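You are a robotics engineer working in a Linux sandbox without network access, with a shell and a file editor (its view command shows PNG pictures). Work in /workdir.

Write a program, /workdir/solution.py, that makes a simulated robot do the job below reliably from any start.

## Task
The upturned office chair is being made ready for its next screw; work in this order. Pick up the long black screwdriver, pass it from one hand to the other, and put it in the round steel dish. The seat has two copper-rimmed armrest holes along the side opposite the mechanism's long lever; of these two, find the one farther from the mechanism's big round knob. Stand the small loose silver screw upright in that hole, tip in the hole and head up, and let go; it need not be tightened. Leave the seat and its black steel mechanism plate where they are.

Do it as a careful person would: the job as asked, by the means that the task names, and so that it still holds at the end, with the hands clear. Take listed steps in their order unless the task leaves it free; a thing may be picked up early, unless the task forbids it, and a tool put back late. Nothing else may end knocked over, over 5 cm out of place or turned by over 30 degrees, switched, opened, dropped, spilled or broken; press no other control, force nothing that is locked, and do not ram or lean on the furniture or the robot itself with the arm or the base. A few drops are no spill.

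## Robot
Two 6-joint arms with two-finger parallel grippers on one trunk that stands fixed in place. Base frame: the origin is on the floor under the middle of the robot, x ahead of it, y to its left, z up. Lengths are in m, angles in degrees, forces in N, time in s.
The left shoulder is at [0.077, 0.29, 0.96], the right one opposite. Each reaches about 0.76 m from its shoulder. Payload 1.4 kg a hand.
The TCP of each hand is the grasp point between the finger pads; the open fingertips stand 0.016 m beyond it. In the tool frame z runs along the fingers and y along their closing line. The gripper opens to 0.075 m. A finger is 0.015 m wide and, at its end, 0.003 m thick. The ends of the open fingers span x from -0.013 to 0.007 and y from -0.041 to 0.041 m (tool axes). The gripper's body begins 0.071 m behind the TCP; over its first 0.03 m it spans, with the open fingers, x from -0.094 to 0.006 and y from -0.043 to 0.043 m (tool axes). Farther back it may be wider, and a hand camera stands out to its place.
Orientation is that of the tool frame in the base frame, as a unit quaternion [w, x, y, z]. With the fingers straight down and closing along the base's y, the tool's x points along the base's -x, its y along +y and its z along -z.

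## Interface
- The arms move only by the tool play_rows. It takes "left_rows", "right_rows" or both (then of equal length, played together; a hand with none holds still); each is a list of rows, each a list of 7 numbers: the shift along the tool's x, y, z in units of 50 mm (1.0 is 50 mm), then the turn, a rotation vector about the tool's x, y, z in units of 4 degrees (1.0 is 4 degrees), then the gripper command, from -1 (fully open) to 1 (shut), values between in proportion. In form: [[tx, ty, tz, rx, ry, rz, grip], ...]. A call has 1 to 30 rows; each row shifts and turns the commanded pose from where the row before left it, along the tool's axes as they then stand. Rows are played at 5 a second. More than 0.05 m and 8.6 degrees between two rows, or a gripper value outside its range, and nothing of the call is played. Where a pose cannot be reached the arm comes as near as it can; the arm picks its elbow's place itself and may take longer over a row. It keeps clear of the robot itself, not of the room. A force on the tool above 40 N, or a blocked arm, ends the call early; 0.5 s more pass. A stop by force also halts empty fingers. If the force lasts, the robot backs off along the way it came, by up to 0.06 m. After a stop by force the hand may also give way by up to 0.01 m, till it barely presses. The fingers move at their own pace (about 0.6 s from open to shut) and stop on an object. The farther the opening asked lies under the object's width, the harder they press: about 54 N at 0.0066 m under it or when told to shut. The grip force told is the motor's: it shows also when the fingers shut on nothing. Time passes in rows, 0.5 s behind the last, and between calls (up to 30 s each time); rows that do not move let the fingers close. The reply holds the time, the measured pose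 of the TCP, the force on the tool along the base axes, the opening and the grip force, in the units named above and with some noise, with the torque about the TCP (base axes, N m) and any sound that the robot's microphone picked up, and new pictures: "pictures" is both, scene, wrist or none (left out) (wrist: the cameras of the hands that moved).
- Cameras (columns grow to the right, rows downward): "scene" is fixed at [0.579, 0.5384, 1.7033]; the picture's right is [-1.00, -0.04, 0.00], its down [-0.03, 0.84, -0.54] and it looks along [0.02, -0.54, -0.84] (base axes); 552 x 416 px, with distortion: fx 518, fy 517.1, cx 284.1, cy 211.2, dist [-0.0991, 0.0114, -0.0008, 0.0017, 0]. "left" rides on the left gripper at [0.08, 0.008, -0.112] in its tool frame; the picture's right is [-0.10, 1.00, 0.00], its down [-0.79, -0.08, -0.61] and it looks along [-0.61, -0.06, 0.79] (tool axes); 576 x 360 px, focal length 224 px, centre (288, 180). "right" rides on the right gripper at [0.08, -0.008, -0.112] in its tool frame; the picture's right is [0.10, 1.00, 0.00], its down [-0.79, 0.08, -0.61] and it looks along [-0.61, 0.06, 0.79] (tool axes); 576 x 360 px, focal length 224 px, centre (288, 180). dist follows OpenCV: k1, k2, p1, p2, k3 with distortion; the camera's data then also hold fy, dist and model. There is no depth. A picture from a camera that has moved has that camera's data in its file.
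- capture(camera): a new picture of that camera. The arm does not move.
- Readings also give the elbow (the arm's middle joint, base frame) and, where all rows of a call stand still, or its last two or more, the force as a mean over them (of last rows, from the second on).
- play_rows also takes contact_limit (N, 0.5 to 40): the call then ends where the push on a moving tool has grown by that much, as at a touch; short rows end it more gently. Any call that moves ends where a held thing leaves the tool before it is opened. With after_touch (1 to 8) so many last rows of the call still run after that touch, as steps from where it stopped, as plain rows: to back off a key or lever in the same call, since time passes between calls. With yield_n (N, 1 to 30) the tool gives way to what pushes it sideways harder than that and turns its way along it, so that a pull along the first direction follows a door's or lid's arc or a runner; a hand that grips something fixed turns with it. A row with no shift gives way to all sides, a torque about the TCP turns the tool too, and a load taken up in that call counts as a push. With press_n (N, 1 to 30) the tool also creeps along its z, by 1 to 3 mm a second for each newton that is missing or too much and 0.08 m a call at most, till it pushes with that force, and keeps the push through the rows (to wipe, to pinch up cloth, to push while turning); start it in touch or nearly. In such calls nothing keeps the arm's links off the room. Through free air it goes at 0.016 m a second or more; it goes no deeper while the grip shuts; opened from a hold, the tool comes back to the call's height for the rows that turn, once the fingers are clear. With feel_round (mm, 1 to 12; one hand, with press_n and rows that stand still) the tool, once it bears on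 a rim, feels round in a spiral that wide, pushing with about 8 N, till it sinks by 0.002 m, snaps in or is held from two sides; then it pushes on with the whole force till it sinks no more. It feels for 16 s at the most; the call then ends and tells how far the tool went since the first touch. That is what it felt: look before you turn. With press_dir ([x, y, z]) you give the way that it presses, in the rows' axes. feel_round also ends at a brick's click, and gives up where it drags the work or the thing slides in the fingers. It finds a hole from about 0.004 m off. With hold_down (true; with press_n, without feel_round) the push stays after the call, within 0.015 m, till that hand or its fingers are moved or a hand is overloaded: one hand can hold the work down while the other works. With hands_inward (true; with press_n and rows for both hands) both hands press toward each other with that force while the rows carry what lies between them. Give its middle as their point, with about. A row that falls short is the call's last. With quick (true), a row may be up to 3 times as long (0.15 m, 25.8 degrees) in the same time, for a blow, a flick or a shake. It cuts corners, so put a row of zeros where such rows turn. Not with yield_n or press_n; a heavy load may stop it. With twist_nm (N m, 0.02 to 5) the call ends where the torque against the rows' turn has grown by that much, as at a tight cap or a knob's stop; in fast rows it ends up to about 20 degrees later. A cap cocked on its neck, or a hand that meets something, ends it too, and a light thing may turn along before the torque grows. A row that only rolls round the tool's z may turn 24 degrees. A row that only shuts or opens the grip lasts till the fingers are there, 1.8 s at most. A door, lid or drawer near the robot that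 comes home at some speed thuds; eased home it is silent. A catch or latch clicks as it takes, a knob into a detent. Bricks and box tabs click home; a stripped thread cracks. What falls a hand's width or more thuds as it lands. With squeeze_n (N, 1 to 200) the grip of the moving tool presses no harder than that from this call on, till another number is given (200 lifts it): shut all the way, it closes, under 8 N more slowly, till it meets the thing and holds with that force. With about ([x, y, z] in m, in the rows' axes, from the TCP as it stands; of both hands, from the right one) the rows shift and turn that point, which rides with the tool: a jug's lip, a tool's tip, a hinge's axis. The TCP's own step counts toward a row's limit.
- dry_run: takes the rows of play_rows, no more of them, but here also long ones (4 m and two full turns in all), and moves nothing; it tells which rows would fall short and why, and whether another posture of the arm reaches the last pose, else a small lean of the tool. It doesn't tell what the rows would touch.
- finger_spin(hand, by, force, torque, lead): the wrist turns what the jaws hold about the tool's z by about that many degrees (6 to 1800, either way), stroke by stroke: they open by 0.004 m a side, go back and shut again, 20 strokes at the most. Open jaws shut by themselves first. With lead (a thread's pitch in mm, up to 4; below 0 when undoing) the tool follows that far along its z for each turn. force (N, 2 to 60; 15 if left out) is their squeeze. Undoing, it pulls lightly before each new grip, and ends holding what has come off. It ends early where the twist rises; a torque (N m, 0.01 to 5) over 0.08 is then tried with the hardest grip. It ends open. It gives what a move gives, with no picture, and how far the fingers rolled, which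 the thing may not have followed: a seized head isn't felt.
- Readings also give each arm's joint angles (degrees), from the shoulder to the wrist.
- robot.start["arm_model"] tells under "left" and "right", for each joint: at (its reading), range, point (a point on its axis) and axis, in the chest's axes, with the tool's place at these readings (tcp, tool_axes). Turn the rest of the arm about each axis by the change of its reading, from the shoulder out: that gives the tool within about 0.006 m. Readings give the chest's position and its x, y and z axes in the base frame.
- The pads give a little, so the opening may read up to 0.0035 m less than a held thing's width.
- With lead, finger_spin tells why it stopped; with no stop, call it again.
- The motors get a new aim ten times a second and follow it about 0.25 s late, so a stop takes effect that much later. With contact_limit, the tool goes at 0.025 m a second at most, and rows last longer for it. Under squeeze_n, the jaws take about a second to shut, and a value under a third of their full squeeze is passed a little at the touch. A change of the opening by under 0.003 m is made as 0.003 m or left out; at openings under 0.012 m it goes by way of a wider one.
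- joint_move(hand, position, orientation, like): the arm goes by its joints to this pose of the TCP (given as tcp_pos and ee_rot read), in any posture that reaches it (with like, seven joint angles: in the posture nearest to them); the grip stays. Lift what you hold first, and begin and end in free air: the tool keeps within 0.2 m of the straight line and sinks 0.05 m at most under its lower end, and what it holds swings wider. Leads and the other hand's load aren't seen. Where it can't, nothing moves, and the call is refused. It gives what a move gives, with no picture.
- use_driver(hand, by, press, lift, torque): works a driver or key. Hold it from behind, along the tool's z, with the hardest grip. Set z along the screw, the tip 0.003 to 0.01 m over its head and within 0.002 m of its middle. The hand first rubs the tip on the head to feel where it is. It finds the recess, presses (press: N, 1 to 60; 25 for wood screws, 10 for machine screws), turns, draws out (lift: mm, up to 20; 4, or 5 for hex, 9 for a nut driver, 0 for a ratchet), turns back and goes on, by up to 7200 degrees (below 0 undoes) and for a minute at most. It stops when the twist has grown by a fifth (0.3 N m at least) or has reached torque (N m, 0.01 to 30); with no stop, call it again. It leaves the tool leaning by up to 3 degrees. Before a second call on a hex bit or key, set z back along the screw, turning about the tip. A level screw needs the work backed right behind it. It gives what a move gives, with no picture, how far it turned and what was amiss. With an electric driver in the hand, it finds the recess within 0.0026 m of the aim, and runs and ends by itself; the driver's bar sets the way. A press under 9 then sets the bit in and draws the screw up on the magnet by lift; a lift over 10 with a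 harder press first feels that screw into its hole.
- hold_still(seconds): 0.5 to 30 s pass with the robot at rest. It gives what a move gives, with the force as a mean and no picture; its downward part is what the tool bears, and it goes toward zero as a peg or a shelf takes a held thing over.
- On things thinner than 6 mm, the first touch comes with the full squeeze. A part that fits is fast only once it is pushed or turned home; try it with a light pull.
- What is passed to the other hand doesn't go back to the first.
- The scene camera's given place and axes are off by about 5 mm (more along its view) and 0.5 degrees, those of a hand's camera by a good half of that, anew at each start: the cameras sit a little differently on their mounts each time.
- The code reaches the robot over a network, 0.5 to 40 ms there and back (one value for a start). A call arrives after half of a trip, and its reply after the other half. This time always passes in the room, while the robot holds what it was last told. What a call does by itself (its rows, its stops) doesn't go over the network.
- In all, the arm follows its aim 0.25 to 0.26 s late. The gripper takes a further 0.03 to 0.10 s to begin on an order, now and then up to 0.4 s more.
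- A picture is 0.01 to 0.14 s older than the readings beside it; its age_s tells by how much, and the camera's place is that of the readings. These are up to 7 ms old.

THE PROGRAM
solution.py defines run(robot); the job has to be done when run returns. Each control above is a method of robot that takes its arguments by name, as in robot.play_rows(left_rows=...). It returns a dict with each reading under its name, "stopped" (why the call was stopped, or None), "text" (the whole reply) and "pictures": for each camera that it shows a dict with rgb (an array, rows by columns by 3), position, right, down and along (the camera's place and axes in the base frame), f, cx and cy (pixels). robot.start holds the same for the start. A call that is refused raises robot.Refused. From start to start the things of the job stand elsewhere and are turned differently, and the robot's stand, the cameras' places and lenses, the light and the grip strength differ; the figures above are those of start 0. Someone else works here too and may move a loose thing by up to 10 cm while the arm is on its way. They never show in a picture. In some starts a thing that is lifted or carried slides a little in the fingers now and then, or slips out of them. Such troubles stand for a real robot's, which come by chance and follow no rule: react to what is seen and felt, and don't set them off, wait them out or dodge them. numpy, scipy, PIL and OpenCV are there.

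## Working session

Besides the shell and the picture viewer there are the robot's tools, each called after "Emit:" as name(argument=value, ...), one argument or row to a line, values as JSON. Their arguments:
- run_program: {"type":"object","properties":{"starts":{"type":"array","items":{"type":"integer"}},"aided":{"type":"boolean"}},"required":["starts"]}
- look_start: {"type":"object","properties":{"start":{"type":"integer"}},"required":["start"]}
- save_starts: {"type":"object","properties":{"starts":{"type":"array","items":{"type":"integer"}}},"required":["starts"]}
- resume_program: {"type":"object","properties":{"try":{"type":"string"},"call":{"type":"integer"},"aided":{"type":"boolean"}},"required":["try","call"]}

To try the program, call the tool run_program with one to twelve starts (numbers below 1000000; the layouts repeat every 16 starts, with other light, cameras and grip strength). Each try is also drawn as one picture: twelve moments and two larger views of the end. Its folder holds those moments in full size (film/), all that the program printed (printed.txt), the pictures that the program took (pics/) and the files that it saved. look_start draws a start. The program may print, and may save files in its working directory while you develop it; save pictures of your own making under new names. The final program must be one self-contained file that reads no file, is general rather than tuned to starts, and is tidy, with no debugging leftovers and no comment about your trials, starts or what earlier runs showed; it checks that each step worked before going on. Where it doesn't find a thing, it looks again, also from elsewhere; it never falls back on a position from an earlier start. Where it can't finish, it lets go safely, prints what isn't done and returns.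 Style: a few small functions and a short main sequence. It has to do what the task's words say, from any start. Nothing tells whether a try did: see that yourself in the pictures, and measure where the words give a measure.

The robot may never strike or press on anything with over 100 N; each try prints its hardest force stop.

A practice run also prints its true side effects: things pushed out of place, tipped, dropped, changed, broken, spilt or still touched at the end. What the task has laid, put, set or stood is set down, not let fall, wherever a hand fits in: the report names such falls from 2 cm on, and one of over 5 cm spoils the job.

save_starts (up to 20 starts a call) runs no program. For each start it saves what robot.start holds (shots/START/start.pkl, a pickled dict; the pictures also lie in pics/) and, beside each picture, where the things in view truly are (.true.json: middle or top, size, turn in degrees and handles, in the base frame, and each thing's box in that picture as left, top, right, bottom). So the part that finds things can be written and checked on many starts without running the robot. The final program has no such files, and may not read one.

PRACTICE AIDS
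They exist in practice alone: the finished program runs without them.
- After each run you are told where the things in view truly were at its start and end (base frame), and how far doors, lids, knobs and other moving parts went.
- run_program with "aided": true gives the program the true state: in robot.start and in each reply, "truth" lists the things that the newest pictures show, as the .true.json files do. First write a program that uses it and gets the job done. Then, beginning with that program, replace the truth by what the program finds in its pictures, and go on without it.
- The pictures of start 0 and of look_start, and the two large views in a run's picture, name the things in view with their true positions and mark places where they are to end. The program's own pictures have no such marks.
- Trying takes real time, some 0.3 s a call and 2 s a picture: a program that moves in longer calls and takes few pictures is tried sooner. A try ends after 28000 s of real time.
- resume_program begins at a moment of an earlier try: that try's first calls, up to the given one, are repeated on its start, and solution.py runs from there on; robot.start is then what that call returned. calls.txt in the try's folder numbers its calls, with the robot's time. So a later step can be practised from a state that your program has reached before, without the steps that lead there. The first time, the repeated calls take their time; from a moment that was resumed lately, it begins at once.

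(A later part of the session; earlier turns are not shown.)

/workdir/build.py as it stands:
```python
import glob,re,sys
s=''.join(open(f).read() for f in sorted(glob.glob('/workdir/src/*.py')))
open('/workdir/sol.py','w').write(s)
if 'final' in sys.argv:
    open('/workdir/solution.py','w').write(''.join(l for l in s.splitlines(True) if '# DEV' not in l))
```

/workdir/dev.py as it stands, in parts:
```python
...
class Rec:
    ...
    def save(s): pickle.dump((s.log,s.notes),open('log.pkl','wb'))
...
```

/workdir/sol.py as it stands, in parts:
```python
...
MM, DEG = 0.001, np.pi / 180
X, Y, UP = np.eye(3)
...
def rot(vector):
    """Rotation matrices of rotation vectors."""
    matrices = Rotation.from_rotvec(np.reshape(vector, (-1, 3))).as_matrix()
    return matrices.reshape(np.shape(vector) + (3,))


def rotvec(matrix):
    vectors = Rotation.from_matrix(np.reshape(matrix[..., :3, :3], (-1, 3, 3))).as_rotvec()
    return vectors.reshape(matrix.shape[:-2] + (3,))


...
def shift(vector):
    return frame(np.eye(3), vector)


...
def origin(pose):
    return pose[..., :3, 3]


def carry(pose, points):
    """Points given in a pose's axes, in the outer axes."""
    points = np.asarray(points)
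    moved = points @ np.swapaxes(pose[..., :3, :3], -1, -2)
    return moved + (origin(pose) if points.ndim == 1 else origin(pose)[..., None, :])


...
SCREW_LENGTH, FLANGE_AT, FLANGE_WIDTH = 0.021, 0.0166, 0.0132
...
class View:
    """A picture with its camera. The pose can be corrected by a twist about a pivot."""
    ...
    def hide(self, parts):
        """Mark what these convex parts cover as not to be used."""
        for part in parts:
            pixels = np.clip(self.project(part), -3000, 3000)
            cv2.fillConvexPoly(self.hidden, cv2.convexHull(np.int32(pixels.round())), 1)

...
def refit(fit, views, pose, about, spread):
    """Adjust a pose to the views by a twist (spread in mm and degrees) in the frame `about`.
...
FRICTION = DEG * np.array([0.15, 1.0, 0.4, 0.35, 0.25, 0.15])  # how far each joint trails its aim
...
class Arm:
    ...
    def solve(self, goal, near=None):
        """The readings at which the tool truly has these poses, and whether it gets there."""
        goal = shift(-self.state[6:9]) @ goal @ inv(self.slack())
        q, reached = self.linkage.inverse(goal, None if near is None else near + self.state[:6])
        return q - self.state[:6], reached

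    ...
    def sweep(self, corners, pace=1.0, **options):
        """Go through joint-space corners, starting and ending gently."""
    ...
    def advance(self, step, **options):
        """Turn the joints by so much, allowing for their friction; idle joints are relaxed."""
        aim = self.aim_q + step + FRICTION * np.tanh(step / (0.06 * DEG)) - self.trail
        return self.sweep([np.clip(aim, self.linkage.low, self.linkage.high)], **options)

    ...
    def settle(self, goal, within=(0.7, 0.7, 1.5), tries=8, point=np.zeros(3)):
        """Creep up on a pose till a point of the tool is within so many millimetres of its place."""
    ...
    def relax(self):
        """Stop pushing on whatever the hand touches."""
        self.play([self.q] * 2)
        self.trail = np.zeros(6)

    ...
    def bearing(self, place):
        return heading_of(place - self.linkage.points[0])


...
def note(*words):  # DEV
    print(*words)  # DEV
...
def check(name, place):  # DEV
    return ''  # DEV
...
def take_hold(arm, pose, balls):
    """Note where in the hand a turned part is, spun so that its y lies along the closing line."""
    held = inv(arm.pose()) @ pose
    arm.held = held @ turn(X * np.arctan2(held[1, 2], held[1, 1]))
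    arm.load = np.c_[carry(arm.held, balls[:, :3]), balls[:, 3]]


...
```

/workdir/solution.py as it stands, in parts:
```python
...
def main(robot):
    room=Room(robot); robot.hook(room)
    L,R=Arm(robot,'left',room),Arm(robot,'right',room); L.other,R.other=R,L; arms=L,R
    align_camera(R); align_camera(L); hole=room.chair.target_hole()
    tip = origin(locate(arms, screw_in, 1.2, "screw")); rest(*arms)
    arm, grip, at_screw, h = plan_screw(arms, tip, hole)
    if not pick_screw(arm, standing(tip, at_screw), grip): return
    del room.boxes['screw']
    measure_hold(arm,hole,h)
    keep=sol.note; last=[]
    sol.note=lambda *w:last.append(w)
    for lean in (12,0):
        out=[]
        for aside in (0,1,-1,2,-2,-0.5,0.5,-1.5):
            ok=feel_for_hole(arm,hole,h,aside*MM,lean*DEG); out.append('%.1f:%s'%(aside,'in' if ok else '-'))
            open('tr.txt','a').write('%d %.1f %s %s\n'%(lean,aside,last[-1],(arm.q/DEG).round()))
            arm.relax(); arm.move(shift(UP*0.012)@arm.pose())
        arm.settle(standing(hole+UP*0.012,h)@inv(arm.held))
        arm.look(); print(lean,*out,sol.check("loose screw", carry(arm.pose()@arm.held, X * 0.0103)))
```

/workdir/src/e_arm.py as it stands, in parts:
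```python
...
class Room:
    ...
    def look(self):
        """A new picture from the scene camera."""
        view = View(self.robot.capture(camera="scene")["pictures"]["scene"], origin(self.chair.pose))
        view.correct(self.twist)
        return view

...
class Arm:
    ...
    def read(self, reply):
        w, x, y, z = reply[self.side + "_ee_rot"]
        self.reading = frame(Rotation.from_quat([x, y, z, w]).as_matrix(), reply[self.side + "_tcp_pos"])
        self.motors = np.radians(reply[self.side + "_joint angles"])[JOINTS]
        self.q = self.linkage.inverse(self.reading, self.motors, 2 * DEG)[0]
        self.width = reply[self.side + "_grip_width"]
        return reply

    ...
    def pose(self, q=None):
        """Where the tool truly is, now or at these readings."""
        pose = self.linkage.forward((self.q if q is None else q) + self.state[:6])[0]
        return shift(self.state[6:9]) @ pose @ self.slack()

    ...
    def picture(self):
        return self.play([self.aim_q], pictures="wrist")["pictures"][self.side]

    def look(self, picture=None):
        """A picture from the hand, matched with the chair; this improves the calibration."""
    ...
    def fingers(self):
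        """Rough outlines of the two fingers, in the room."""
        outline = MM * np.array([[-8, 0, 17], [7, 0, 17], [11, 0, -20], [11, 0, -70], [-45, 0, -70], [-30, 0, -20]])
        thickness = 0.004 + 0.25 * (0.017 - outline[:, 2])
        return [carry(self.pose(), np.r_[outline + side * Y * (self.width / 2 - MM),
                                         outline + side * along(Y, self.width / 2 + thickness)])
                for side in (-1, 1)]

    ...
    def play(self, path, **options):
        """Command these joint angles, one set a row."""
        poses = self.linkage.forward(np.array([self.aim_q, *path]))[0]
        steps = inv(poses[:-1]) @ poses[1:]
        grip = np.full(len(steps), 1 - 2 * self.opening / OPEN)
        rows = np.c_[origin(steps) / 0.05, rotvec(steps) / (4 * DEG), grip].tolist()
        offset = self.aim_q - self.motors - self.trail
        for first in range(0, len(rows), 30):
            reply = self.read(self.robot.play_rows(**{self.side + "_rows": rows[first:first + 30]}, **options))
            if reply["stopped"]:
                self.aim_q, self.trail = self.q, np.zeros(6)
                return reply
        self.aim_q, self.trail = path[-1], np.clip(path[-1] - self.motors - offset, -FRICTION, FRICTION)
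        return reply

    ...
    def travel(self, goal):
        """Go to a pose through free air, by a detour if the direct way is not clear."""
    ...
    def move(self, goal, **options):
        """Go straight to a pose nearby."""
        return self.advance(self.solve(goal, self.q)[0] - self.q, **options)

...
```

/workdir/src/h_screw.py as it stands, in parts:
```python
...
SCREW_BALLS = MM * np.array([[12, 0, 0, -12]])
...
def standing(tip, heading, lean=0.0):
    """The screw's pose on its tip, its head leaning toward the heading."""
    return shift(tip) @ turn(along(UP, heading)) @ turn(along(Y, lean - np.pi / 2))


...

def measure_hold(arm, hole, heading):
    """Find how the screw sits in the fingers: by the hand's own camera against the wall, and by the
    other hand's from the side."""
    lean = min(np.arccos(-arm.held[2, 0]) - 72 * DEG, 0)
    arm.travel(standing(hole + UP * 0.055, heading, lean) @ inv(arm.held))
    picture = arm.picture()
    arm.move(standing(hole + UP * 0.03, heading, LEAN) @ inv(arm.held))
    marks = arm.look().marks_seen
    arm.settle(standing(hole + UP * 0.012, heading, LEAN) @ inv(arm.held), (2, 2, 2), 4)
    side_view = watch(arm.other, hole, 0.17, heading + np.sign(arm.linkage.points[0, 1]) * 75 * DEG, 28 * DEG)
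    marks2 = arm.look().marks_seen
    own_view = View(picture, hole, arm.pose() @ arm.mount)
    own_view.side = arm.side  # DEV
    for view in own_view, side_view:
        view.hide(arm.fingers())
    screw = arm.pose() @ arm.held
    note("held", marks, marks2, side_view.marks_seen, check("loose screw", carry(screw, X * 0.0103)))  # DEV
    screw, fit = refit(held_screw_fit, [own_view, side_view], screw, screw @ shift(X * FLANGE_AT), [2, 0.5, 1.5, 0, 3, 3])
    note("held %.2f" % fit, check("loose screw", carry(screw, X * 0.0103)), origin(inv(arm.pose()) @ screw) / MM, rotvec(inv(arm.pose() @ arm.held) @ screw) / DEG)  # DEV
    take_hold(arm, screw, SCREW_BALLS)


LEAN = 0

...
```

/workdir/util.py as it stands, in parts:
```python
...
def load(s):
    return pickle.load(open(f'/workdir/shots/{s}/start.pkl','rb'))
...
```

```bash
cd /workdir; python3 - <<'E'
p='src/e_arm.py'; s=open(p).read()
s=s.replace('''            if reply["stopped"]:
''','''            if reply["stopped"] or "out of reach" in reply["text"]:
                note("SHORT", [v for k, v in reply.items() if "reach" in k])  # DEV
''')
open(p,'w').write(s)
p='src/h_screw.py'; s=open(p).read()
old=s[s.index('def measure_hold'):s.index('LEAN = 0')]
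new='''def measure_hold(arm, hole, heading):
    """Find how the screw sits in the fingers, looking at it against the wall."""
    lean = min(np.arccos(-arm.held[2, 0]) - 72 * DEG, 0)
    arm.travel(standing(hole + UP * 0.055, heading, lean) @ inv(arm.held))
    view = View(arm.picture(), hole, arm.pose() @ arm.mount)
    view.side = arm.side  # DEV
    view.hide(arm.fingers())
    screw = arm.pose() @ arm.held
    screw, fit = refit(held_screw_fit, [view], screw, screw @ shift(X * FLANGE_AT), [1.5, 0.5, 0.5, 0, 3, 3])
    note("held %.2f" % fit, origin(inv(arm.pose()) @ screw) / MM, rotvec(inv(arm.pose() @ arm.held) @ screw) / DEG)  # DEV
    take_hold(arm, screw, SCREW_BALLS)
    for height in 0.03, 0.012:
        arm.move(standing(hole + UP * height, heading) @ inv(arm.held))
        marks = arm.look().marks_seen
        note("over", marks, check("loose screw", carry(arm.pose() @ arm.held, X * 0.0103)))  # DEV


'''
s=s.replace(old,new); open(p,'w').write(s)
E
python3 build.py
```

```text
(no output)
```

Emit:
run_program(
  starts=[14],
  aided=true,
)

```text
start 14: the program ran to its end; ended at 566 s after 481 calls; force stops 0; side effects: screw is still touched; picture: runs/020_start14/film.png
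truly, at the start (base frame, m): black screwdriver middle [0.601, -0.18, 0.831], turned -84.0 degrees; screw dish middle [0.725, 0.13, 0.772], turned -90.0 degrees; loose screw middle [0.562, -0.013, 0.83], turned -94.0 degrees; chair seat middle [0.743, -0.23, 0.788], turned -90.0 degrees; chair mechanism middle [0.736, -0.219, 0.84], turned -90.0 degrees
truly, at the end (base frame, m): black screwdriver middle [0.601, -0.18, 0.831], turned -84.0 degrees; screw dish middle [0.725, 0.13, 0.772], turned -90.0 degrees; loose screw middle [0.544, -0.134, 0.845], turned -106.0 degrees; leverless-side knobless-end armrest nut middle [0.549, -0.132, 0.819], turned -90.0 degrees; chair seat middle [0.743, -0.23, 0.788], turned -90.0 degrees; chair mechanism middle [0.736, -0.219, 0.84], turned -90.0 degrees; leverless-side knobless-end plate screw middle [0.661, -0.114, 0.824], turned 90.0 degrees; tilt housing middle [0.735, -0.238, 0.877], turned to -0.0 degrees (shut 0.0, open 12.0); leverless-side knob-end plate screw middle [0.661, -0.324, 0.824], turned 90.0 degrees; tilt lock middle [0.786, -0.212, 0.852], slid to 0.0 (shut 0.0, open 0.012); tilt tension knob middle [0.733, -0.297, 0.912], turned to 720.0 degrees (shut 0.0, open 1800.0); lever-side knobless-end plate screw middle [0.811, -0.114, 0.818], turned -91.0 degrees; gas lift middle [0.733, -0.211, 1.113], slid to 0.0691 (shut 0.0, open 0.1); cream curtain cloth middle [0.763, 0.5, 0.751], its own corners [[0.501, 0.7, 0.714], [0.494, 0.329, 0.744], [1.019, 0.34, 0.751], [1.043, 0.704, 0.75]], 99% lying open; star base middle [0.733, -0.211, 1.191], turned to 40.0 degrees (shut 0.0, open 360.0); leatherette sheet middle [0.753, 0.324, 0.75], its own corners [[0.482, 0.5, 0.738], [0.529, 0.132, 0.751], [1.01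, 0.142, 0.75], [1.03, 0.52, 0.75]], 100% lying open
truly, parts that move: tilt tension knob turns from 0 (shut) to 1800 (open) degrees: 720 at the start, 720 to 720 on the way, 720 at the end; tilt housing turns from 0 (shut) to 12 (open) degrees: -0 at the start, -0 to -0 on the way, -0 at the end; gas lift slides from 0 (shut) to 100 (open) mm: 70 at the start, 69.1 to 70 on the way, 69.1 at the end; tilt lock slides from 0 (shut) to 12 (open) mm: 0 at the start, 0 to 0 on the way, 0 at the end; star base turns from 0 (shut) to 360 (open) degrees: 40 at the start, 40 to 40 on the way, 40 at the end; castor socket turns from 0 (shut) to 360 (open) degrees: -0 at the start, -0 to -0 on the way, -0 at the end; height lever turns from 0 (shut) to 7 (open) degrees: -0 at the start, -0 to -0 on the way, -0 at the end
right mount [-0.1 -2.6 -0.1] [0.98, 0.94]
left mount [ 2.2 -0.2 -3.4] [0.99, 0.97]
[9] screw 2.62 [0.99, 0.96, 0.67] [11, 7] err [-0.5 -1.1  0.3] tilt 0
[11] left merit -0.01 tilt 48 [-33.1 -42.4]
[11] right merit -0.00 tilt 48 [29.2 18.3]
[13] refit 1.00 5 err [-0.2 -1.3  0.3] tilt 0
[15] refit 0.64 4 err [ 0.2 -1.9 -0.6] tilt 0
[20] at [16.6  0.3 -0.5] elbow 88
[22] gripped 0.0116 [14.  0. 19.]
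[25] held 0.59 [13.4  0.1 18.6] [ 0.  -0.3 -0.3]
[27] over 6 err [-0.   0.2 -1.2] tilt 0
[29] over 5 err [-0.4 -0.6 -0.4] tilt 0
12 0.0:- 1.0:- -1.0:- 2.0:- -2.0:- -0.5:- 0.5:- -1.5:- err [ 0.2 -0.4 -0.3] tilt 7
0 0.0:- 1.0:- -1.0:- 2.0:- -2.0:- -0.5:- 0.5:- -1.5:- err [ 5.7  1.3 -3.6] tilt 54
```

```bash
cd /workdir; cat > tr.py <<'E'
import sys,re,ast
for l in open(sys.argv[1]):
    head=l[:l.index('"')]; t=ast.literal_eval(l[l.index('"')+1:l.rindex('"')]); k=t.index('|')
    f=lambda p:'%.1f,%.1f,%.1f'%tuple(p)
    print(head.replace("('",'').replace("',",''),f(t[0]),'n%d'%k,f(t[k-1]),'|',' '.join(map(f,t[k+1:])))
E
python3 tr.py runs/020_start14/tr.txt
```

```text
12 0.0 missed  0.5,-6.5,5.0 n9 3.1,-6.7,-0.6 | 3.2,-6.3,-0.3 3.3,-6.0,-0.3 3.5,-5.5,-0.4 3.5,-3.7,-0.2 3.6,-3.5,-0.2 3.7,-1.9,-0.3 4.8,0.1,-0.2 4.8,0.1,-0.2 5.2,1.4,-0.4 5.0,2.6,-0.3 4.9,2.7,-0.3 5.0,5.1,-0.2
12 1.0 missed  1.8,-7.0,5.8 n13 5.5,-6.9,-0.5 | 5.6,-6.1,-0.5 5.7,-5.5,-0.3 5.8,-4.7,-0.6 5.8,-4.0,-0.6 5.8,-3.9,-0.6 5.8,-2.8,-0.4 5.8,-2.4,-0.4 6.0,0.4,-0.4 6.1,0.5,-0.4 6.7,1.5,0.2 6.9,3.0,-0.5 7.0,3.1,-0.5 7.0,4.8,-0.1
12 -1.0 missed  -0.4,-6.6,5.4 n6 -0.1,-7.0,-0.7 | 0.0,-6.6,-0.7 0.2,-5.7,-0.7 0.4,-5.1,-0.8 0.4,-4.5,-0.8 0.4,-4.2,-0.7 0.3,-2.8,-0.4 0.4,-2.5,-0.4 0.5,-2.3,-0.4 0.7,-1.8,-0.7 0.7,-1.7,-0.7 0.7,0.8,-0.8 0.7,0.9,-0.8 0.4,2.6,-0.7 0.5,3.3,-0.8
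12 2.0 missed  2.2,-6.1,5.3 n11 6.7,-6.6,-0.3 | 6.8,-5.7,-0.7 6.8,-4.9,-0.3 7.1,-4.6,-0.4 7.1,-4.2,-0.6 7.3,-4.0,-0.6 7.5,-3.8,-0.7 7.8,-3.5,-0.7 7.8,-1.0,-0.4 7.8,-0.6,-0.4 7.8,1.6,-0.5 7.9,2.3,-0.5 8.1,4.0,-0.2 8.0,4.1,-0.2
12 -2.0 missed  -2.4,-6.9,4.3 n8 -0.4,-7.1,-0.5 | -0.4,-6.7,-0.5 -0.1,-6.0,-0.5 -0.1,-4.9,-0.4 -0.0,-4.4,-0.4 -0.1,-4.3,-0.5 0.9,-2.8,-0.4 0.7,-1.8,-0.4 0.7,-1.7,-0.5 0.8,-0.8,-0.5 0.8,0.9,-0.6 0.7,2.4,-0.6 0.8,2.5,-0.6 0.9,3.5,-0.4 0.8,3.7,-0.4
12 -0.5 missed  -0.1,-7.7,5.8 n9 2.7,-8.0,-0.7 | 2.7,-7.6,-0.7 2.8,-7.1,-0.6 3.0,-6.7,-0.6 3.2,-6.4,-0.6 3.2,-6.1,-0.6 3.8,-4.6,-0.3 3.6,-2.7,-0.6 3.7,-2.5,-0.7 3.7,-2.4,-0.7 3.8,-0.1,-0.4 3.7,2.2,-0.3 3.7,2.3,-0.3 3.8,4.5,-0.4
12 0.5 missed  1.0,-7.3,5.3 n8 2.1,-7.9,-0.8 | 2.3,-7.6,-0.8 2.5,-6.8,-0.7 2.3,-5.9,-0.6 2.4,-5.2,-0.6 2.4,-4.9,-0.6 2.7,-4.9,-0.7 2.6,-3.7,-0.7 2.6,-3.1,-0.6 2.7,-1.4,-0.6 2.7,-1.0,-0.6 2.4,-0.2,-0.6 2.5,0.7,-0.5 2.5,1.6,-0.4 2.5,2.3,-0.5
12 -1.5 missed  -0.9,-6.9,5.6 n9 0.6,-7.5,-0.5 | 0.5,-6.3,-0.3 0.6,-6.0,-0.4 1.0,-5.6,-0.8 1.0,-4.0,-0.4 1.1,-3.9,-0.4 1.3,-3.8,-0.6 1.3,-3.7,-0.6 1.3,-3.4,-0.6 1.5,-1.2,-0.5 1.5,-1.0,-0.5 1.4,2.3,-0.3 1.4,2.7,-0.3 1.5,3.0,-0.5 1.8,4.5,-0.5
0 0.0 missed  0.2,-7.3,4.9 n10 5.4,-7.9,-1.2 | 5.3,-7.4,-1.1 5.5,-6.4,-1.1 5.6,-5.8,-1.2 6.0,-5.5,-1.2 5.9,-5.0,-1.0 5.9,-4.8,-1.0 6.1,-3.5,-1.0 6.1,-3.4,-1.0 6.2,-3.2,-1.1 6.2,-2.0,-1.0 6.3,-1.8,-1.0 6.6,0.6,-1.1 6.7,0.8,-1.1 7.0,3.5,-1.0
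0 1.0 missed  1.2,-6.9,5.0 n8 1.6,-7.3,-1.2 | 1.6,-7.0,-1.2 1.9,-6.4,-1.0 1.9,-6.1,-0.9 1.9,-5.1,-1.1 2.2,-4.8,-1.1 2.2,-3.2,-1.0 2.3,-3.0,-1.1 2.5,-1.5,-1.0 2.5,-1.1,-1.1 2.5,-1.1,-1.2 2.5,2.5,-1.1 2.4,3.7,-0.9 2.6,4.1,-0.8
0 -1.0 missed  -1.6,-7.7,3.8 n10 2.1,-7.6,-1.4 | 2.2,-7.3,-1.4 2.4,-7.1,-1.4 2.3,-6.9,-1.3 2.4,-6.5,-1.2 2.9,-6.6,-1.3 2.6,-5.0,-1.3 2.8,-4.9,-1.4 3.1,-2.8,-1.2 3.3,-2.6,-1.3 3.1,0.5,-1.4 3.2,0.8,-1.3 3.7,3.1,-1.0 3.9,3.3,-1.0 4.1,3.7,-1.3
0 2.0 missed  2.8,-7.1,5.7 n11 4.6,-7.5,-1.4 | 5.3,-7.0,-1.3 5.3,-6.3,-1.3 5.5,-6.1,-1.3 5.6,-5.3,-1.3 5.8,-3.6,-1.2 5.9,-3.0,-1.5 6.2,-1.5,-1.1 6.2,-1.1,-1.1 6.4,-0.9,-1.5 6.4,-0.4,-1.4 6.6,0.1,-1.2 6.8,3.5,-1.2 7.1,3.7,-1.3 6.9,5.5,-1.3
0 -2.0 missed  -2.5,-8.4,4.4 n10 0.9,-8.7,-1.7 | 1.3,-8.3,-1.7 1.7,-7.8,-1.6 1.9,-7.7,-1.6 2.1,-6.6,-1.6 2.4,-6.5,-1.6 2.5,-4.5,-1.5 2.6,-4.3,-1.5 2.8,-1.9,-1.6 2.6,-1.1,-1.6 2.8,-0.8,-1.7 3.4,1.7,-2.4 3.4,1.7,-2.3 3.5,1.9,-2.3 3.6,2.2,-2.3
0 -0.5 missed  -0.7,-8.4,4.9 n12 3.3,-8.4,-2.6 | 3.7,-7.7,-2.4 4.0,-7.5,-2.5 3.7,-6.8,-2.3 4.1,-4.5,-2.5 4.1,-3.2,-2.2 4.1,-2.2,-2.5 4.2,-1.3,-2.8 4.2,0.7,-2.9 4.2,1.0,-2.9 4.3,1.4,-2.8 4.4,1.5,-2.8 4.6,2.2,-2.5 4.5,3.0,-2.3 4.5,3.4,-2.4
0 0.5 missed  -0.1,-6.9,5.0 n11 3.7,-7.6,-3.6 | 3.9,-7.0,-3.3 4.0,-6.6,-3.3 4.1,-6.4,-3.4 4.4,-6.1,-3.4 4.4,-5.5,-3.3 4.6,-3.5,-3.3 4.8,-3.3,-3.3 4.7,-0.8,-3.4 5.9,0.1,-4.4 5.9,0.2,-4.4 6.2,0.5,-4.4 6.1,0.8,-4.3 6.1,1.3,-4.1 6.9,1.9,-3.8
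0 -1.5 missed  -2.1,-7.5,4.5 n13 4.0,-6.3,-4.5 | 4.3,-6.0,-4.9 4.6,-5.1,-5.1 4.7,-3.6,-5.0 4.6,-2.9,-4.9 4.9,-1.8,-4.8 4.8,0.2,-5.0 4.8,2.4,-4.7 5.0,2.5,-4.7 5.0,2.9,-4.7 5.3,4.2,-4.8
```

```bash
cd /workdir; python3 - <<'E'
s=open('solution.py').read()
s=s[:s.index('    keep=sol.note')]+'''    axes=rot(UP*arm.bearing(hole)); tip=origin(arm.held); rec=[]
    def where(q=None): return (carry(arm.pose(q),tip)-hole)@axes
    def slopes(): return np.array([(where(arm.q+1e-4*e)-where())/1e-4 for e in np.eye(6)]).T
    rnd=np.random.default_rng(1)
    for lean in (0,10):
        arm.settle(standing(hole+UP*0.005,h,lean*DEG)@inv(arm.held),(1.5,1.5,2),6,tip)
        for k in range(45):
            target=np.array([rnd.uniform(-2.5,2),rnd.uniform(-1.3,1.8)])*MM
            for t in range(2):
                J=slopes(); step=np.zeros(6); step[[0,1,3]]=np.linalg.solve(J[:,[0,1,3]],np.r_[target,0]-where()); step[1]=0
                arm.advance(step)
            J=slopes(); p=where(); land=p-J[:,1]*p[2]/J[2,1]; qa=arm.q.copy()
            aim=arm.q.copy(); aim[1]+=FRICTION[1]*0.8-(p[2]+0.0065)/J[2,1]
            arm.sweep([aim],0.12); d=where(); dq=(arm.q-qa)/DEG
            aim=arm.q.copy(); aim[1]+=-FRICTION[1]*0.8+(0.004-d[2])/J[2,1]
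            arm.sweep([aim]); arm.trail=np.clip(arm.aim_q-arm.q,-FRICTION,FRICTION)
            rec.append(np.r_[lean,target/MM,p/MM,land[:2]/MM,d/MM,dq])
        arm.settle(standing(hole+UP*0.012,h)@inv(arm.held))
        arm.look(); print(lean,sol.check("loose screw", carry(arm.pose()@arm.held, X * 0.0103)))
    np.save('pecks.npy',rec)
'''
open('solution.py','w').write(s)
E
cat > pk.py <<'E'
import sys,numpy as np,cv2
R=np.load(sys.argv[1]); np.set_printoptions(precision=1,suppress=True,linewidth=200)
ims=[]
for lean in np.unique(R[:,0]):
    r=R[R[:,0]==lean]; im=np.full((640,800,3),255,np.uint8); f=lambda a,b:(int(400+a*80),int(320-b*80))
    for g in range(-5,6): cv2.line(im,f(g,-5),f(g,5),(220,)*3 if g else (120,)*3); cv2.line(im,f(-5,g),f(5,g),(220,)*3 if g else (120,)*3)
    for x in r:
        c=(0,0,255) if x[10]<np.median(r[:,10])-2 else (160,80,0)
        cv2.line(im,f(*x[6:8]),f(*x[8:10]),c); cv2.circle(im,f(*x[6:8]),3,c,-1); cv2.putText(im,'%.1f'%x[10],f(x[6]+.05,x[7]+.05),0,0.4,c)
    ims.append(im); print(lean,'aim miss sd',(r[:,6:8]-r[:,1:3]).std(0),'hover z',r[:,5].mean().round(1),r[:,5].std().round(1),'land shift',(r[:,8:10]-r[:,6:8]).mean(0),(r[:,8:10]-r[:,6:8]).std(0)); print(r[:,10])
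cv2.imwrite('viz/m.png',np.hstack(ims))
E
```

```text
(no output)
```

Emit:
run_program(
  starts=[14],
  aided=true,
)

```text
start 14: the program ran to its end; ended at 559 s after 398 calls; force stops 0; side effects: screw is still touched; picture: runs/021_start14/film.png
truly, at the start (base frame, m): black screwdriver middle [0.601, -0.18, 0.831], turned -84.0 degrees; screw dish middle [0.725, 0.13, 0.772], turned -90.0 degrees; loose screw middle [0.562, -0.013, 0.83], turned -94.0 degrees; chair seat middle [0.743, -0.23, 0.788], turned -90.0 degrees; chair mechanism middle [0.736, -0.219, 0.84], turned -90.0 degrees
truly, at the end (base frame, m): black screwdriver middle [0.601, -0.18, 0.831], turned -84.0 degrees; screw dish middle [0.725, 0.13, 0.772], turned -90.0 degrees; loose screw middle [0.549, -0.13, 0.843], turned -115.0 degrees; leverless-side knobless-end armrest nut middle [0.549, -0.132, 0.819], turned -90.0 degrees; chair seat middle [0.743, -0.23, 0.788], turned -90.0 degrees; chair mechanism middle [0.736, -0.219, 0.84], turned -90.0 degrees; leverless-side knobless-end plate screw middle [0.661, -0.114, 0.824], turned 90.0 degrees; tilt housing middle [0.735, -0.238, 0.877], turned to -0.0 degrees (shut 0.0, open 12.0); leverless-side knob-end plate screw middle [0.661, -0.324, 0.824], turned 90.0 degrees; tilt lock middle [0.786, -0.212, 0.852], slid to 0.0 (shut 0.0, open 0.012); tilt tension knob middle [0.733, -0.297, 0.912], turned to 720.0 degrees (shut 0.0, open 1800.0); lever-side knobless-end plate screw middle [0.811, -0.114, 0.818], turned -91.0 degrees; gas lift middle [0.733, -0.211, 1.113], slid to 0.0692 (shut 0.0, open 0.1); cream curtain cloth middle [0.763, 0.5, 0.751], its own corners [[0.501, 0.7, 0.714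], [0.494, 0.329, 0.744], [1.019, 0.34, 0.751], [1.043, 0.704, 0.75]], 99% lying open; leatherette sheet middle [0.753, 0.324, 0.75], its own corners [[0.482, 0.5, 0.738], [0.529, 0.132, 0.751], [1.01, 0.142, 0.75], [1.03, 0.52, 0.75]], 100% lying open; star base middle [0.733, -0.211, 1.191], turned to 40.0 degrees (shut 0.0, open 360.0)
truly, parts that move: tilt tension knob turns from 0 (shut) to 1800 (open) degrees: 720 at the start, 720 to 720 on the way, 720 at the end; tilt housing turns from 0 (shut) to 12 (open) degrees: -0 at the start, -0 to -0 on the way, -0 at the end; gas lift slides from 0 (shut) to 100 (open) mm: 70 at the start, 69.2 to 70 on the way, 69.2 at the end; tilt lock slides from 0 (shut) to 12 (open) mm: 0 at the start, 0 to 0 on the way, 0 at the end; star base turns from 0 (shut) to 360 (open) degrees: 40 at the start, 40 to 40 on the way, 40 at the end; castor socket turns from 0 (shut) to 360 (open) degrees: -0 at the start, -0 to -0 on the way, -0 at the end; height lever turns from 0 (shut) to 7 (open) degrees: -0 at the start, -0 to -0 on the way, -0 at the end
right mount [-0.2 -2.6 -0.1] [0.98, 0.95]
left mount [ 2.2 -0.2 -3.4] [0.99, 0.97]
[9] screw 2.62 [1.0, 0.95, 0.68] [11, 7] err [-0.1 -0.3  0.3] tilt 0
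[11] left merit -0.00 tilt 48 [-33.  -42.4]
[11] right merit -0.00 tilt 48 [29.3 18.3]
[13] refit 1.00 5 err [-0.  -1.1  0.3] tilt 0
[15] refit 0.60 4 err [ 0.1 -1.4  0.1] tilt 0
[20] at [16.7  0.6 -0.5] elbow 88
[22] gripped 0.0116 [11.6  0.  19.8]
[25] held 0.58 [11.4 -0.5 19.7] [-0.  -0.3  1.2]
[27] over 6 err [-1.3 -0.8  0.1] tilt 1
[29] over 5 err [-0.1 -1.1 -0.1] tilt 1
0 err [-1.  -1.   0.2] tilt 5
10 err [ 0.4 -0.9 -0.4] tilt 15
```

```bash
cd /workdir; python3 pk.py runs/021_start14/pecks.npy
```

```text
0.0 aim miss sd [2.  0.4] hover z 0.2 1.7 land shift [ 1.5 -0.8] [1.  0.7]
[-5.  -4.7 -0.6 -0.5 -0.6 -0.6 -0.9 -4.8 -4.8 -0.3 -0.1 -0.4 -0.4 -0.2 -0.4 -0.1 -0.1 -0.  -0.4 -0.3 -0.1 -0.3 -0.  -0.5 -0.3 -0.7 -0.3 -0.6 -0.4 -0.5 -0.4 -0.4 -0.5 -0.3 -0.3 -0.4 -0.4 -0.3 -0.5
 -0.2 -0.6 -0.8 -0.5 -0.5 -0.5]
10.0 aim miss sd [0.9 0.5] hover z -0.9 1.3 land shift [ 0.1 -0.6] [0.7 0.4]
[-4.6 -4.9 -4.9 -3.8 -5.  -5.2 -5.5 -0.5 -0.4 -0.4 -5.  -3.3 -5.  -5.3 -5.1 -5.3 -5.3 -5.2 -2.3 -5.3 -5.3 -0.6 -0.7 -0.8 -0.8 -5.1 -4.8 -5.2 -5.3 -5.5 -5.4 -5.6 -5.5 -5.4 -5.5 -5.6 -5.5 -5.3 -5.6
 -5.4 -5.4 -5.5 -5.6 -3.8 -5.4]
```

View /workdir/viz/m.png

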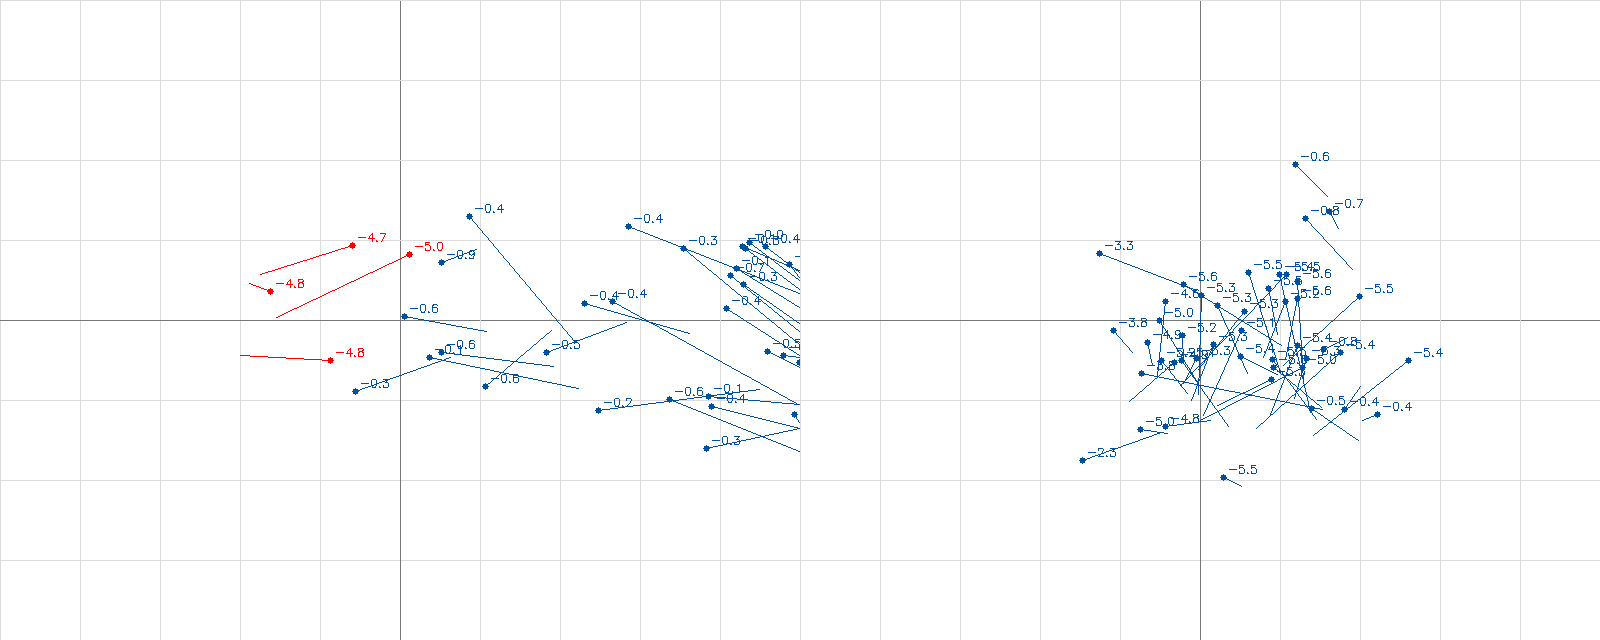

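```bash
cd /workdir; python3 - <<'E'
import numpy as np
np.set_printoptions(precision=2,suppress=True,linewidth=200)
R=np.load('runs/021_start14/pecks.npy')
for r in R[:14]: print('tgt',r[1:3],'hover',r[3:6],'end',r[8:11],'dq',r[11:])
E
python3 stiff.py 021_start14 right 29 30 62 | cut -c1-130
```

```text
tgt [-0.2   1.65] hover [2.4  0.83 8.73] end [-1.54  0.03 -4.97] dq [-0.04  1.49  0.26 -0.33  0.12  0.01]
tgt [-1.85  1.64] hover [-1.68  0.92 -3.76] end [-1.75  0.57 -4.74] dq [-0.1   0.14 -0.02 -0.05 -0.15  0.09]
tgt [-1.1   0.01] hover [0.67 0.04 2.22] end [ 1.08 -0.14 -0.56] dq [ 0.03  0.4   0.23 -0.75  0.14 -0.05]
tgt [ 1.22 -0.03] hover [ 2.73 -0.4   3.29] end [ 2.83 -0.03 -0.5 ] dq [ 0.05  0.52  0.21 -0.72  0.04  0.03]
tgt [-0.03 -1.21] hover [ 1.15 -0.83  0.27] end [ 1.89 -0.14 -0.6 ] dq [ 0.1   0.18  0.14 -0.56  0.06 -0.07]
tgt [0.89 0.37] hover [ 0.57 -0.41  0.21] end [ 1.92 -0.59 -0.63] dq [-0.05  0.24  0.19 -0.86 -0.05  0.06]
tgt [-1.02  1.14] hover [ 0.51  0.71 -0.05] end [ 0.96  0.88 -0.93] dq [ 0.04  0.14  0.17 -0.52  0.07  0.01]
tgt [-1.14  0.11] hover [-2.    0.36 -1.36] end [-1.89  0.45 -4.76] dq [-0.05  0.54 -0.11 -0.2  -0.12  0.15]
tgt [-1.9  -0.05] hover [-2.12 -0.5  -4.33] end [-1.99 -0.44 -4.83] dq [ 0.02  0.09  0.   -0.1   0.06  0.11]
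tgt [-1.58 -0.49] hover [ 0.02 -0.89  2.07] end [ 0.63 -0.46 -0.31] dq [ 0.07  0.4   0.15 -0.7   0.06  0.02]
tgt [ 0.88 -0.43] hover [ 0.73 -0.47  1.29] end [ 2.23 -0.85 -0.06] dq [-0.02  0.36  0.14 -0.92  0.07  0.03]
tgt [-0.32  1.74] hover [0.97 1.3  0.36] end [ 2.2  -0.29 -0.4 ] dq [-0.13  0.24  0.17 -0.82  0.13  0.01]
tgt [1.83 0.95] hover [2.48 0.21 0.65] end [ 3.62 -0.17 -0.41] dq [-0.03  0.3   0.04 -0.6   0.05  0.05]
tgt [-0.06 -0.44] hover [ 2.58 -1.13  0.35] end [ 4.5  -0.87 -0.19] dq [ 0.01  0.34 -0.03 -0.73 -0.06 -0.01]
0 deg/Nm -0.095  off 0.10 resid 0.107 tau range [-0.6  -0.23 -0.04  0.15  0.53]
1 deg/Nm -0.968  off -0.30 resid 0.413 tau range [-1.81 -0.61 -0.14  0.3   1.11]
2 deg/Nm -0.028  off -0.02 resid 0.160 tau range [-1.41 -0.7  -0.33  0.03  1.23]
3 deg/Nm -0.588  off 0.82 resid 1.099 tau range [-0.95 -0.43 -0.22  0.08  0.85]
4 deg/Nm -0.198  off -0.04 resid 0.136 tau range [-0.2  -0.06  0.    0.06  0.17]
5 deg/Nm -0.106  off 0.02 resid 0.079 tau range [-0.08 -0.03 -0.    0.02  0.07]
30 q [ 19.15  30.59 107.49  -6.4   90.12  -0.07] lag [ 0.12  0.02  0.44 -0.91  0.33  0.37] tau [ 0.14  0.05  0.12  0.11 -0.09  0.0
31 q [ 19.4   30.58 107.64  -7.58  90.3   -0.  ] lag [ 0.05  0.03 -0.11 -0.51 -0.11  0.16] tau [-0.01 -0.6  -0.36 -0.1  -0.03 -0.0
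32 q [ 19.25  30.56 107.76  -7.69  90.24   0.  ] lag [-0.01  0.05 -0.03  0.05  0.06  0.16] tau [-0.17 -1.19 -2.44 -1.27  0.08 -0.0
33 q [ 19.2   32.05 108.02  -8.02  90.36   0.01] lag [ 0.04  1.05 -0.26  0.33 -0.12 -0.01] tau [ 0.17 -0.55  0.14  0.21 -0.05  0.0
34 q [ 19.22  31.8  108.2   -8.3   90.42  -0.02] lag [-0.02 -1.58 -0.18  0.28 -0.06  0.03] tau [-0.47  1.27 -0.55 -0.49  0.15 -0.0
35 q [ 19.45  31.77 108.22  -8.17  90.48  -0.06] lag [ 0.1  -0.54 -0.03  0.81 -0.06  0.04] tau [-0.2   0.82 -1.5  -0.97  0.04 -0.0
36 q [ 19.33  31.8  108.28  -8.27  90.39  -0.15] lag [ 0.02 -0.68  0.02  1.32  0.03  0.03] tau [-0.37  0.61 -0.35 -0.3   0.12 -0.0
37 q [ 19.22  31.94 108.27  -8.31  90.24  -0.06] lag [ 0.1   0.98  0.01  0.05  0.15 -0.09] tau [ 0.3  -0.61  0.02  0.13 -0.08  0.0
38 q [ 19.18  31.05 108.33  -8.2   90.34  -0.07] lag [ 0.04 -0.91 -0.07 -0.11 -0.1   0.01] tau [ 0.03  1.34  0.73  0.24 -0.02  0.0
39 q [ 19.16  31.06 108.4   -8.17  90.26  -0.17] lag [ 0.08 -0.01 -0.07  0.15  0.08  0.11] tau [-0.23 -0.25 -1.24 -0.68  0.06 -0.0
40 q [ 19.23  31.13 108.48  -8.79  90.42  -0.07] lag [ 0.02  0.01 -0.05  0.04  0.02  0.01] tau [ 0.05 -0.31 -0.52 -0.26 -0.03 -0.0
41 q [ 19.27  31.53 108.71  -9.55  90.56  -0.13] lag [-0.03  1.41 -0.23  0.75 -0.14  0.05] tau [ 0.14 -1.31  0.03  0.23 -0.03  0.0
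42 q [ 19.26  31.1  108.62  -9.4   90.5   -0.13] lag [ 0.01 -0.89  0.09 -0.15  0.07  0.  ] tau [ 0.3   0.64 -0.54 -0.42 -0.1   0.0
43 q [ 19.27  31.16 108.79  -9.54  90.49  -0.11] lag [-0.02 -0.07 -0.17  0.12  0.01 -0.02] tau [ 0.42  0.29  0.01 -0.01 -0.11  0.0
44 q [ 19.22  31.14 108.77  -9.84  90.49  -0.19] lag [-0.03 -0.04 -0.05 -0.03  0.    0.06] tau [-0.01 -0.03 -0.39 -0.21  0.    0.0
45 q [ 19.27  31.65 108.98 -10.57  90.53  -0.15] lag [-0.05  1.41 -0.21  0.72 -0.04 -0.03] tau [ 0.29 -1.58 -0.62 -0.15 -0.09  0.0
46 q [ 19.32  31.37 108.93 -10.64  90.56  -0.28] lag [-0.05 -1.03  0.04  0.07 -0.03  0.13] tau [ 0.31  0.84 -0.21 -0.22 -0.12  0.0
47 q [ 19.08  31.37 108.96  -9.91  90.34  -0.24] lag [-0.06 -0.03 -0.03  0.81  0.22 -0.05] tau [ 0.11 -0.06 -0.44 -0.25 -0.01  0.0
48 q [ 19.14  31.36 108.98  -9.92  90.39  -0.2 ] lag [ 0.01  0.08 -0.05  1.21  0.07 -0.09] tau [-0.13 -0.67 -1.12 -0.59  0.06 -0. 
49 q [ 19.24  31.54 109.12 -10.48  90.44  -0.27] lag [-0.1   1.4  -0.14  0.56 -0.06  0.07] tau [-0.09 -2.06 -0.35  0.09  0.02 -0.0
50 q [ 19.14  31.11 109.54 -11.    90.36  -0.25] lag [ 0.1  -0.9  -0.42  0.52  0.08 -0.02] tau [ 0.54  0.39 -0.81 -0.51 -0.17  0.0
51 q [ 19.27  31.22 109.47 -10.53  90.36  -0.2 ] lag [ 0.14 -0.11  0.05  0.31 -0.   -0.05] tau [ 0.06  0.13 -0.48 -0.28 -0.02 -0.0
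52 q [ 19.21  31.17 109.58 -10.68  90.44  -0.29] lag [ 0.02  0.04  0.03 -0.33 -0.08  0.14] tau [ 0.13  0.17  0.25  0.14 -0.03  0. 
53 q [ 19.17  31.41 109.77 -11.54  90.38  -0.23] lag [ 0.05  1.34 -0.19  0.86  0.05 -0.06] tau [-0.06 -0.86  0.45  0.38  0.04  0.0
54 q [ 19.17  31.05 109.91 -11.56  90.37  -0.37] lag [-0.01 -0.98 -0.13  0.02  0.02  0.13] tau [-0.19  0.46 -0.58 -0.37  0.07 -0.0
55 q [ 19.34  31.12 109.96 -11.31  90.36  -0.42] lag [ 0.17 -0.07 -0.06  0.99  0.01  0.05] tau [-0.41  0.17 -0.2  -0.15  0.13 -0.0
56 q [ 19.32  31.12 109.99 -11.34  90.34  -0.44] lag [ 0.15  0.03 -0.08  1.57  0.03 -0.03] tau [ 0.07 -0.33 -0.66 -0.35 -0.    0.0
57 q [ 19.36  31.27 110.16 -11.86  90.4   -0.43] lag [-0.04  1.4  -0.17  0.52 -0.07 -0.01] tau [-0.24 -1.55  0.29  0.38  0.05 -0.0
58 q [ 19.36  30.75 110.14 -11.84  90.5   -0.4 ] lag [ 0.   -0.86  0.02 -0.02 -0.1  -0.03] tau [ 0.1   0.53 -1.03 -0.62 -0.07  0.0
59 q [ 19.27  30.85 110.28 -11.3   90.46  -0.39] lag [-0.07 -0.1  -0.14  0.67  0.04 -0.  ] tau [-0.12  0.37  0.28  0.08  0.01 -0.0
60 q [ 19.31  30.91 110.59 -11.56  90.43  -0.46] lag [-0.   -0.05 -0.25  0.96 -0.03  0.06] tau [ 0.13  0.07 -0.28 -0.19 -0.04 -0.0
61 q [ 19.26  31.45 110.48 -11.76  90.31  -0.31] lag [ 0.05  0.85  0.11  0.2   0.12 -0.15] tau [-0.11 -1.08 -0.35 -0.    0.02  0. 
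62 q [ 19.15  31.26 110.62 -11.97  90.25  -0.41] lag [ 0.11 -1.62 -0.14  0.21  0.06  0.11] tau [ 0.35  1.47  0.28 -0.01 -0.09 -0.0
```

```bash
cd /workdir; python3 - <<'E'
s=open('solution.py').read()
s=s[:s.index('    for lean in')]+'''    def land():
        J=slopes(); p=where(); return (p-J[:,1]*p[2]/J[2,1])[:2]
    for lean in (0,9):
        for k in range(50):
            target=np.array([rnd.uniform(-4,1.5),rnd.uniform(-1.8,2.2)])*MM
            if k%10==0: arm.settle(standing(hole+UP*0.007,h,lean*DEG)@inv(arm.held),(3,3,2.5),4,tip)
            for t in range(3):
                if norm(land()-target)<0.7*MM: break
                J=slopes(); step=np.zeros(6); step[[0,1,3]]=np.linalg.solve(J[:,[0,1,3]],np.r_[target,0]-where()); step[1]=0
                arm.advance(0.7*step)
            J=slopes(); p=where(); l=land(); qa=arm.q.copy()
            arm.advance(np.eye(6)[1]*-(p[2]+0.006)/J[2,1],pace=0.15); d=where(); dq=(arm.q-qa)/DEG
            arm.relax()
            for t in range(4):
                if where()[2]>0.004: break
                arm.advance(np.eye(6)[1]*(0.007-where()[2])/J[2,1])
            rec.append(np.r_[lean,target/MM,p/MM,l/MM,d/MM,dq])
        arm.settle(standing(hole+UP*0.012,h)@inv(arm.held))
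        arm.look(); print(lean,sol.check("loose screw", carry(arm.pose()@arm.held, X * 0.0103)))
    np.save('pecks.npy',rec)
'''
open('solution.py','w').write(s)
s=open('pk.py').read().replace("x[10]<np.median(r[:,10])-2","x[10]<r[:,10].max()-2.5"); open('pk.py','w').write(s)
E
```

```text
(no output)
```

Emit:
run_program(
  starts=[14],
  aided=true,
)

```text
start 14: the program ran to its end; ended at 784 s after 591 calls; force stops 0; side effects: screw is still touched; picture: runs/022_start14/film.png
truly, at the start (base frame, m): black screwdriver middle [0.601, -0.18, 0.831], turned -84.0 degrees; screw dish middle [0.725, 0.13, 0.772], turned -90.0 degrees; loose screw middle [0.562, -0.013, 0.83], turned -94.0 degrees; chair seat middle [0.743, -0.23, 0.788], turned -90.0 degrees; chair mechanism middle [0.736, -0.219, 0.84], turned -90.0 degrees
truly, at the end (base frame, m): black screwdriver middle [0.601, -0.18, 0.831], turned -84.0 degrees; screw dish middle [0.725, 0.13, 0.772], turned -90.0 degrees; loose screw middle [0.55, -0.132, 0.842], turned -115.0 degrees; leverless-side knobless-end armrest nut middle [0.549, -0.132, 0.819], turned -90.0 degrees; chair seat middle [0.743, -0.23, 0.788], turned -90.0 degrees; chair mechanism middle [0.736, -0.219, 0.84], turned -90.0 degrees; leverless-side knobless-end plate screw middle [0.661, -0.114, 0.824], turned 90.0 degrees; tilt housing middle [0.735, -0.238, 0.877], turned to -0.0 degrees (shut 0.0, open 12.0); leverless-side knob-end plate screw middle [0.661, -0.324, 0.824], turned 90.0 degrees; tilt lock middle [0.786, -0.212, 0.852], slid to 0.0 (shut 0.0, open 0.012); tilt tension knob middle [0.733, -0.297, 0.912], turned to 720.0 degrees (shut 0.0, open 1800.0); lever-side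 knobless-end plate screw middle [0.811, -0.114, 0.818], turned -91.0 degrees; gas lift middle [0.733, -0.211, 1.113], slid to 0.0694 (shut 0.0, open 0.1); cream curtain cloth middle [0.763, 0.5, 0.751], its own corners [[0.501, 0.7, 0.714], [0.494, 0.329, 0.744], [1.019, 0.34, 0.751], [1.043, 0.704, 0.75]], 99% lying open; leatherette sheet middle [0.753, 0.324, 0.75], its own corners [[0.482, 0.5, 0.738], [0.529, 0.132, 0.751], [1.01, 0.142, 0.75], [1.03, 0.52, 0.75]], 100% lying open; star base middle [0.733, -0.211, 1.191], turned to 40.0 degrees (shut 0.0, open 360.0)
truly, parts that move: tilt tension knob turns from 0 (shut) to 1800 (open) degrees: 720 at the start, 720 to 720 on the way, 720 at the end; tilt housing turns from 0 (shut) to 12 (open) degrees: -0 at the start, -0 to -0 on the way, -0 at the end; gas lift slides from 0 (shut) to 100 (open) mm: 70 at the start, 69.4 to 70 on the way, 69.4 at the end; tilt lock slides from 0 (shut) to 12 (open) mm: 0 at the start, 0 to 0 on the way, 0 at the end; star base turns from 0 (shut) to 360 (open) degrees: 40 at the start, 40 to 40 on the way, 40 at the end; castor socket turns from 0 (shut) to 360 (open) degrees: -0 at the start, -0 to -0 on the way, -0 at the end; height lever turns from 0 (shut) to 7 (open) degrees: -0 at the start, -0 to -0 on the way, -0 at the end
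right mount [-0.1 -2.6 -0.1] [0.98, 0.94]
left mount [ 2.2 -0.2 -3.4] [0.99, 0.97]
[9] screw 2.63 [0.99, 0.96, 0.67] [8, 7] err [ 0.2 -0.9  0.3] tilt 0
[11] left merit -0.00 tilt 48 [-33.1 -42.4]
[11] right merit -0.00 tilt 48 [29.2 18.3]
[13] refit 1.00 5 err [ 0.1 -1.2  0.3] tilt 0
[16] refit 0.73 5 err [ 0.5 -1.8 -0.3] tilt 0
[22] at [16.3  0.1  0.3] elbow 87
[24] gripped 0.0116 [11.4  0.  20.3]
[27] held 0.57 [10.   0.1 18.9] [ 0.   0.7 -0.2]
[29] over 7 err [-0.9 -0.9  0.2] tilt 1
[31] over 5 err [-1.6 -0.5  1. ] tilt 1
0 err [-2.4 -0.7  0.1] tilt 5
9 err [-0.3 -0.8 -1.1] tilt 21
```

```bash
cd /workdir; python3 pk.py runs/022_start14/pecks.npy
```

```text
0.0 aim miss sd [0.5 0.4] hover z 5.7 3.8 land shift [1.5 0.3] [1.  0.5]
[ 0.8 -3.7 -3.8  1.   0.8  0.7  0.7  0.5 -3.9  0.7  1.  -4.   0.7  0.6 -3.9  0.8  0.7  0.5 -4.1  0.7  0.9  0.2  0.6  0.4 -4.2  0.5  0.2  0.2  0.4  0.4  0.3  0.1  0.   0.1  0.2 -4.3  0.4  0.2  0.1
  0.   0.2 -0.1  0.1 -0.1  0.  -0.2 -0.2 -0.2 -0.5 -0.3]
9.0 aim miss sd [0.5 0.4] hover z 6.4 2.1 land shift [-0.1  0.3] [0.9 0.5]
[ 0.  -0.2 -4.9 -4.9 -0.3 -0.6 -1.6 -5.1 -1.4 -1.6 -4.7 -2.5 -1.9 -0.8 -1.6 -1.7 -5.4 -5.5 -1.8 -4.5 -1.  -0.9 -2.7 -1.5 -2.  -5.9 -1.6 -1.8 -1.6 -1.9 -3.  -2.6 -2.6 -1.7 -1.8 -3.4 -2.4 -2.6 -1.5
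 -3.8 -2.5 -1.9 -2.  -4.1 -3.5 -3.  -2.1 -2.  -2.7 -2.1]
```

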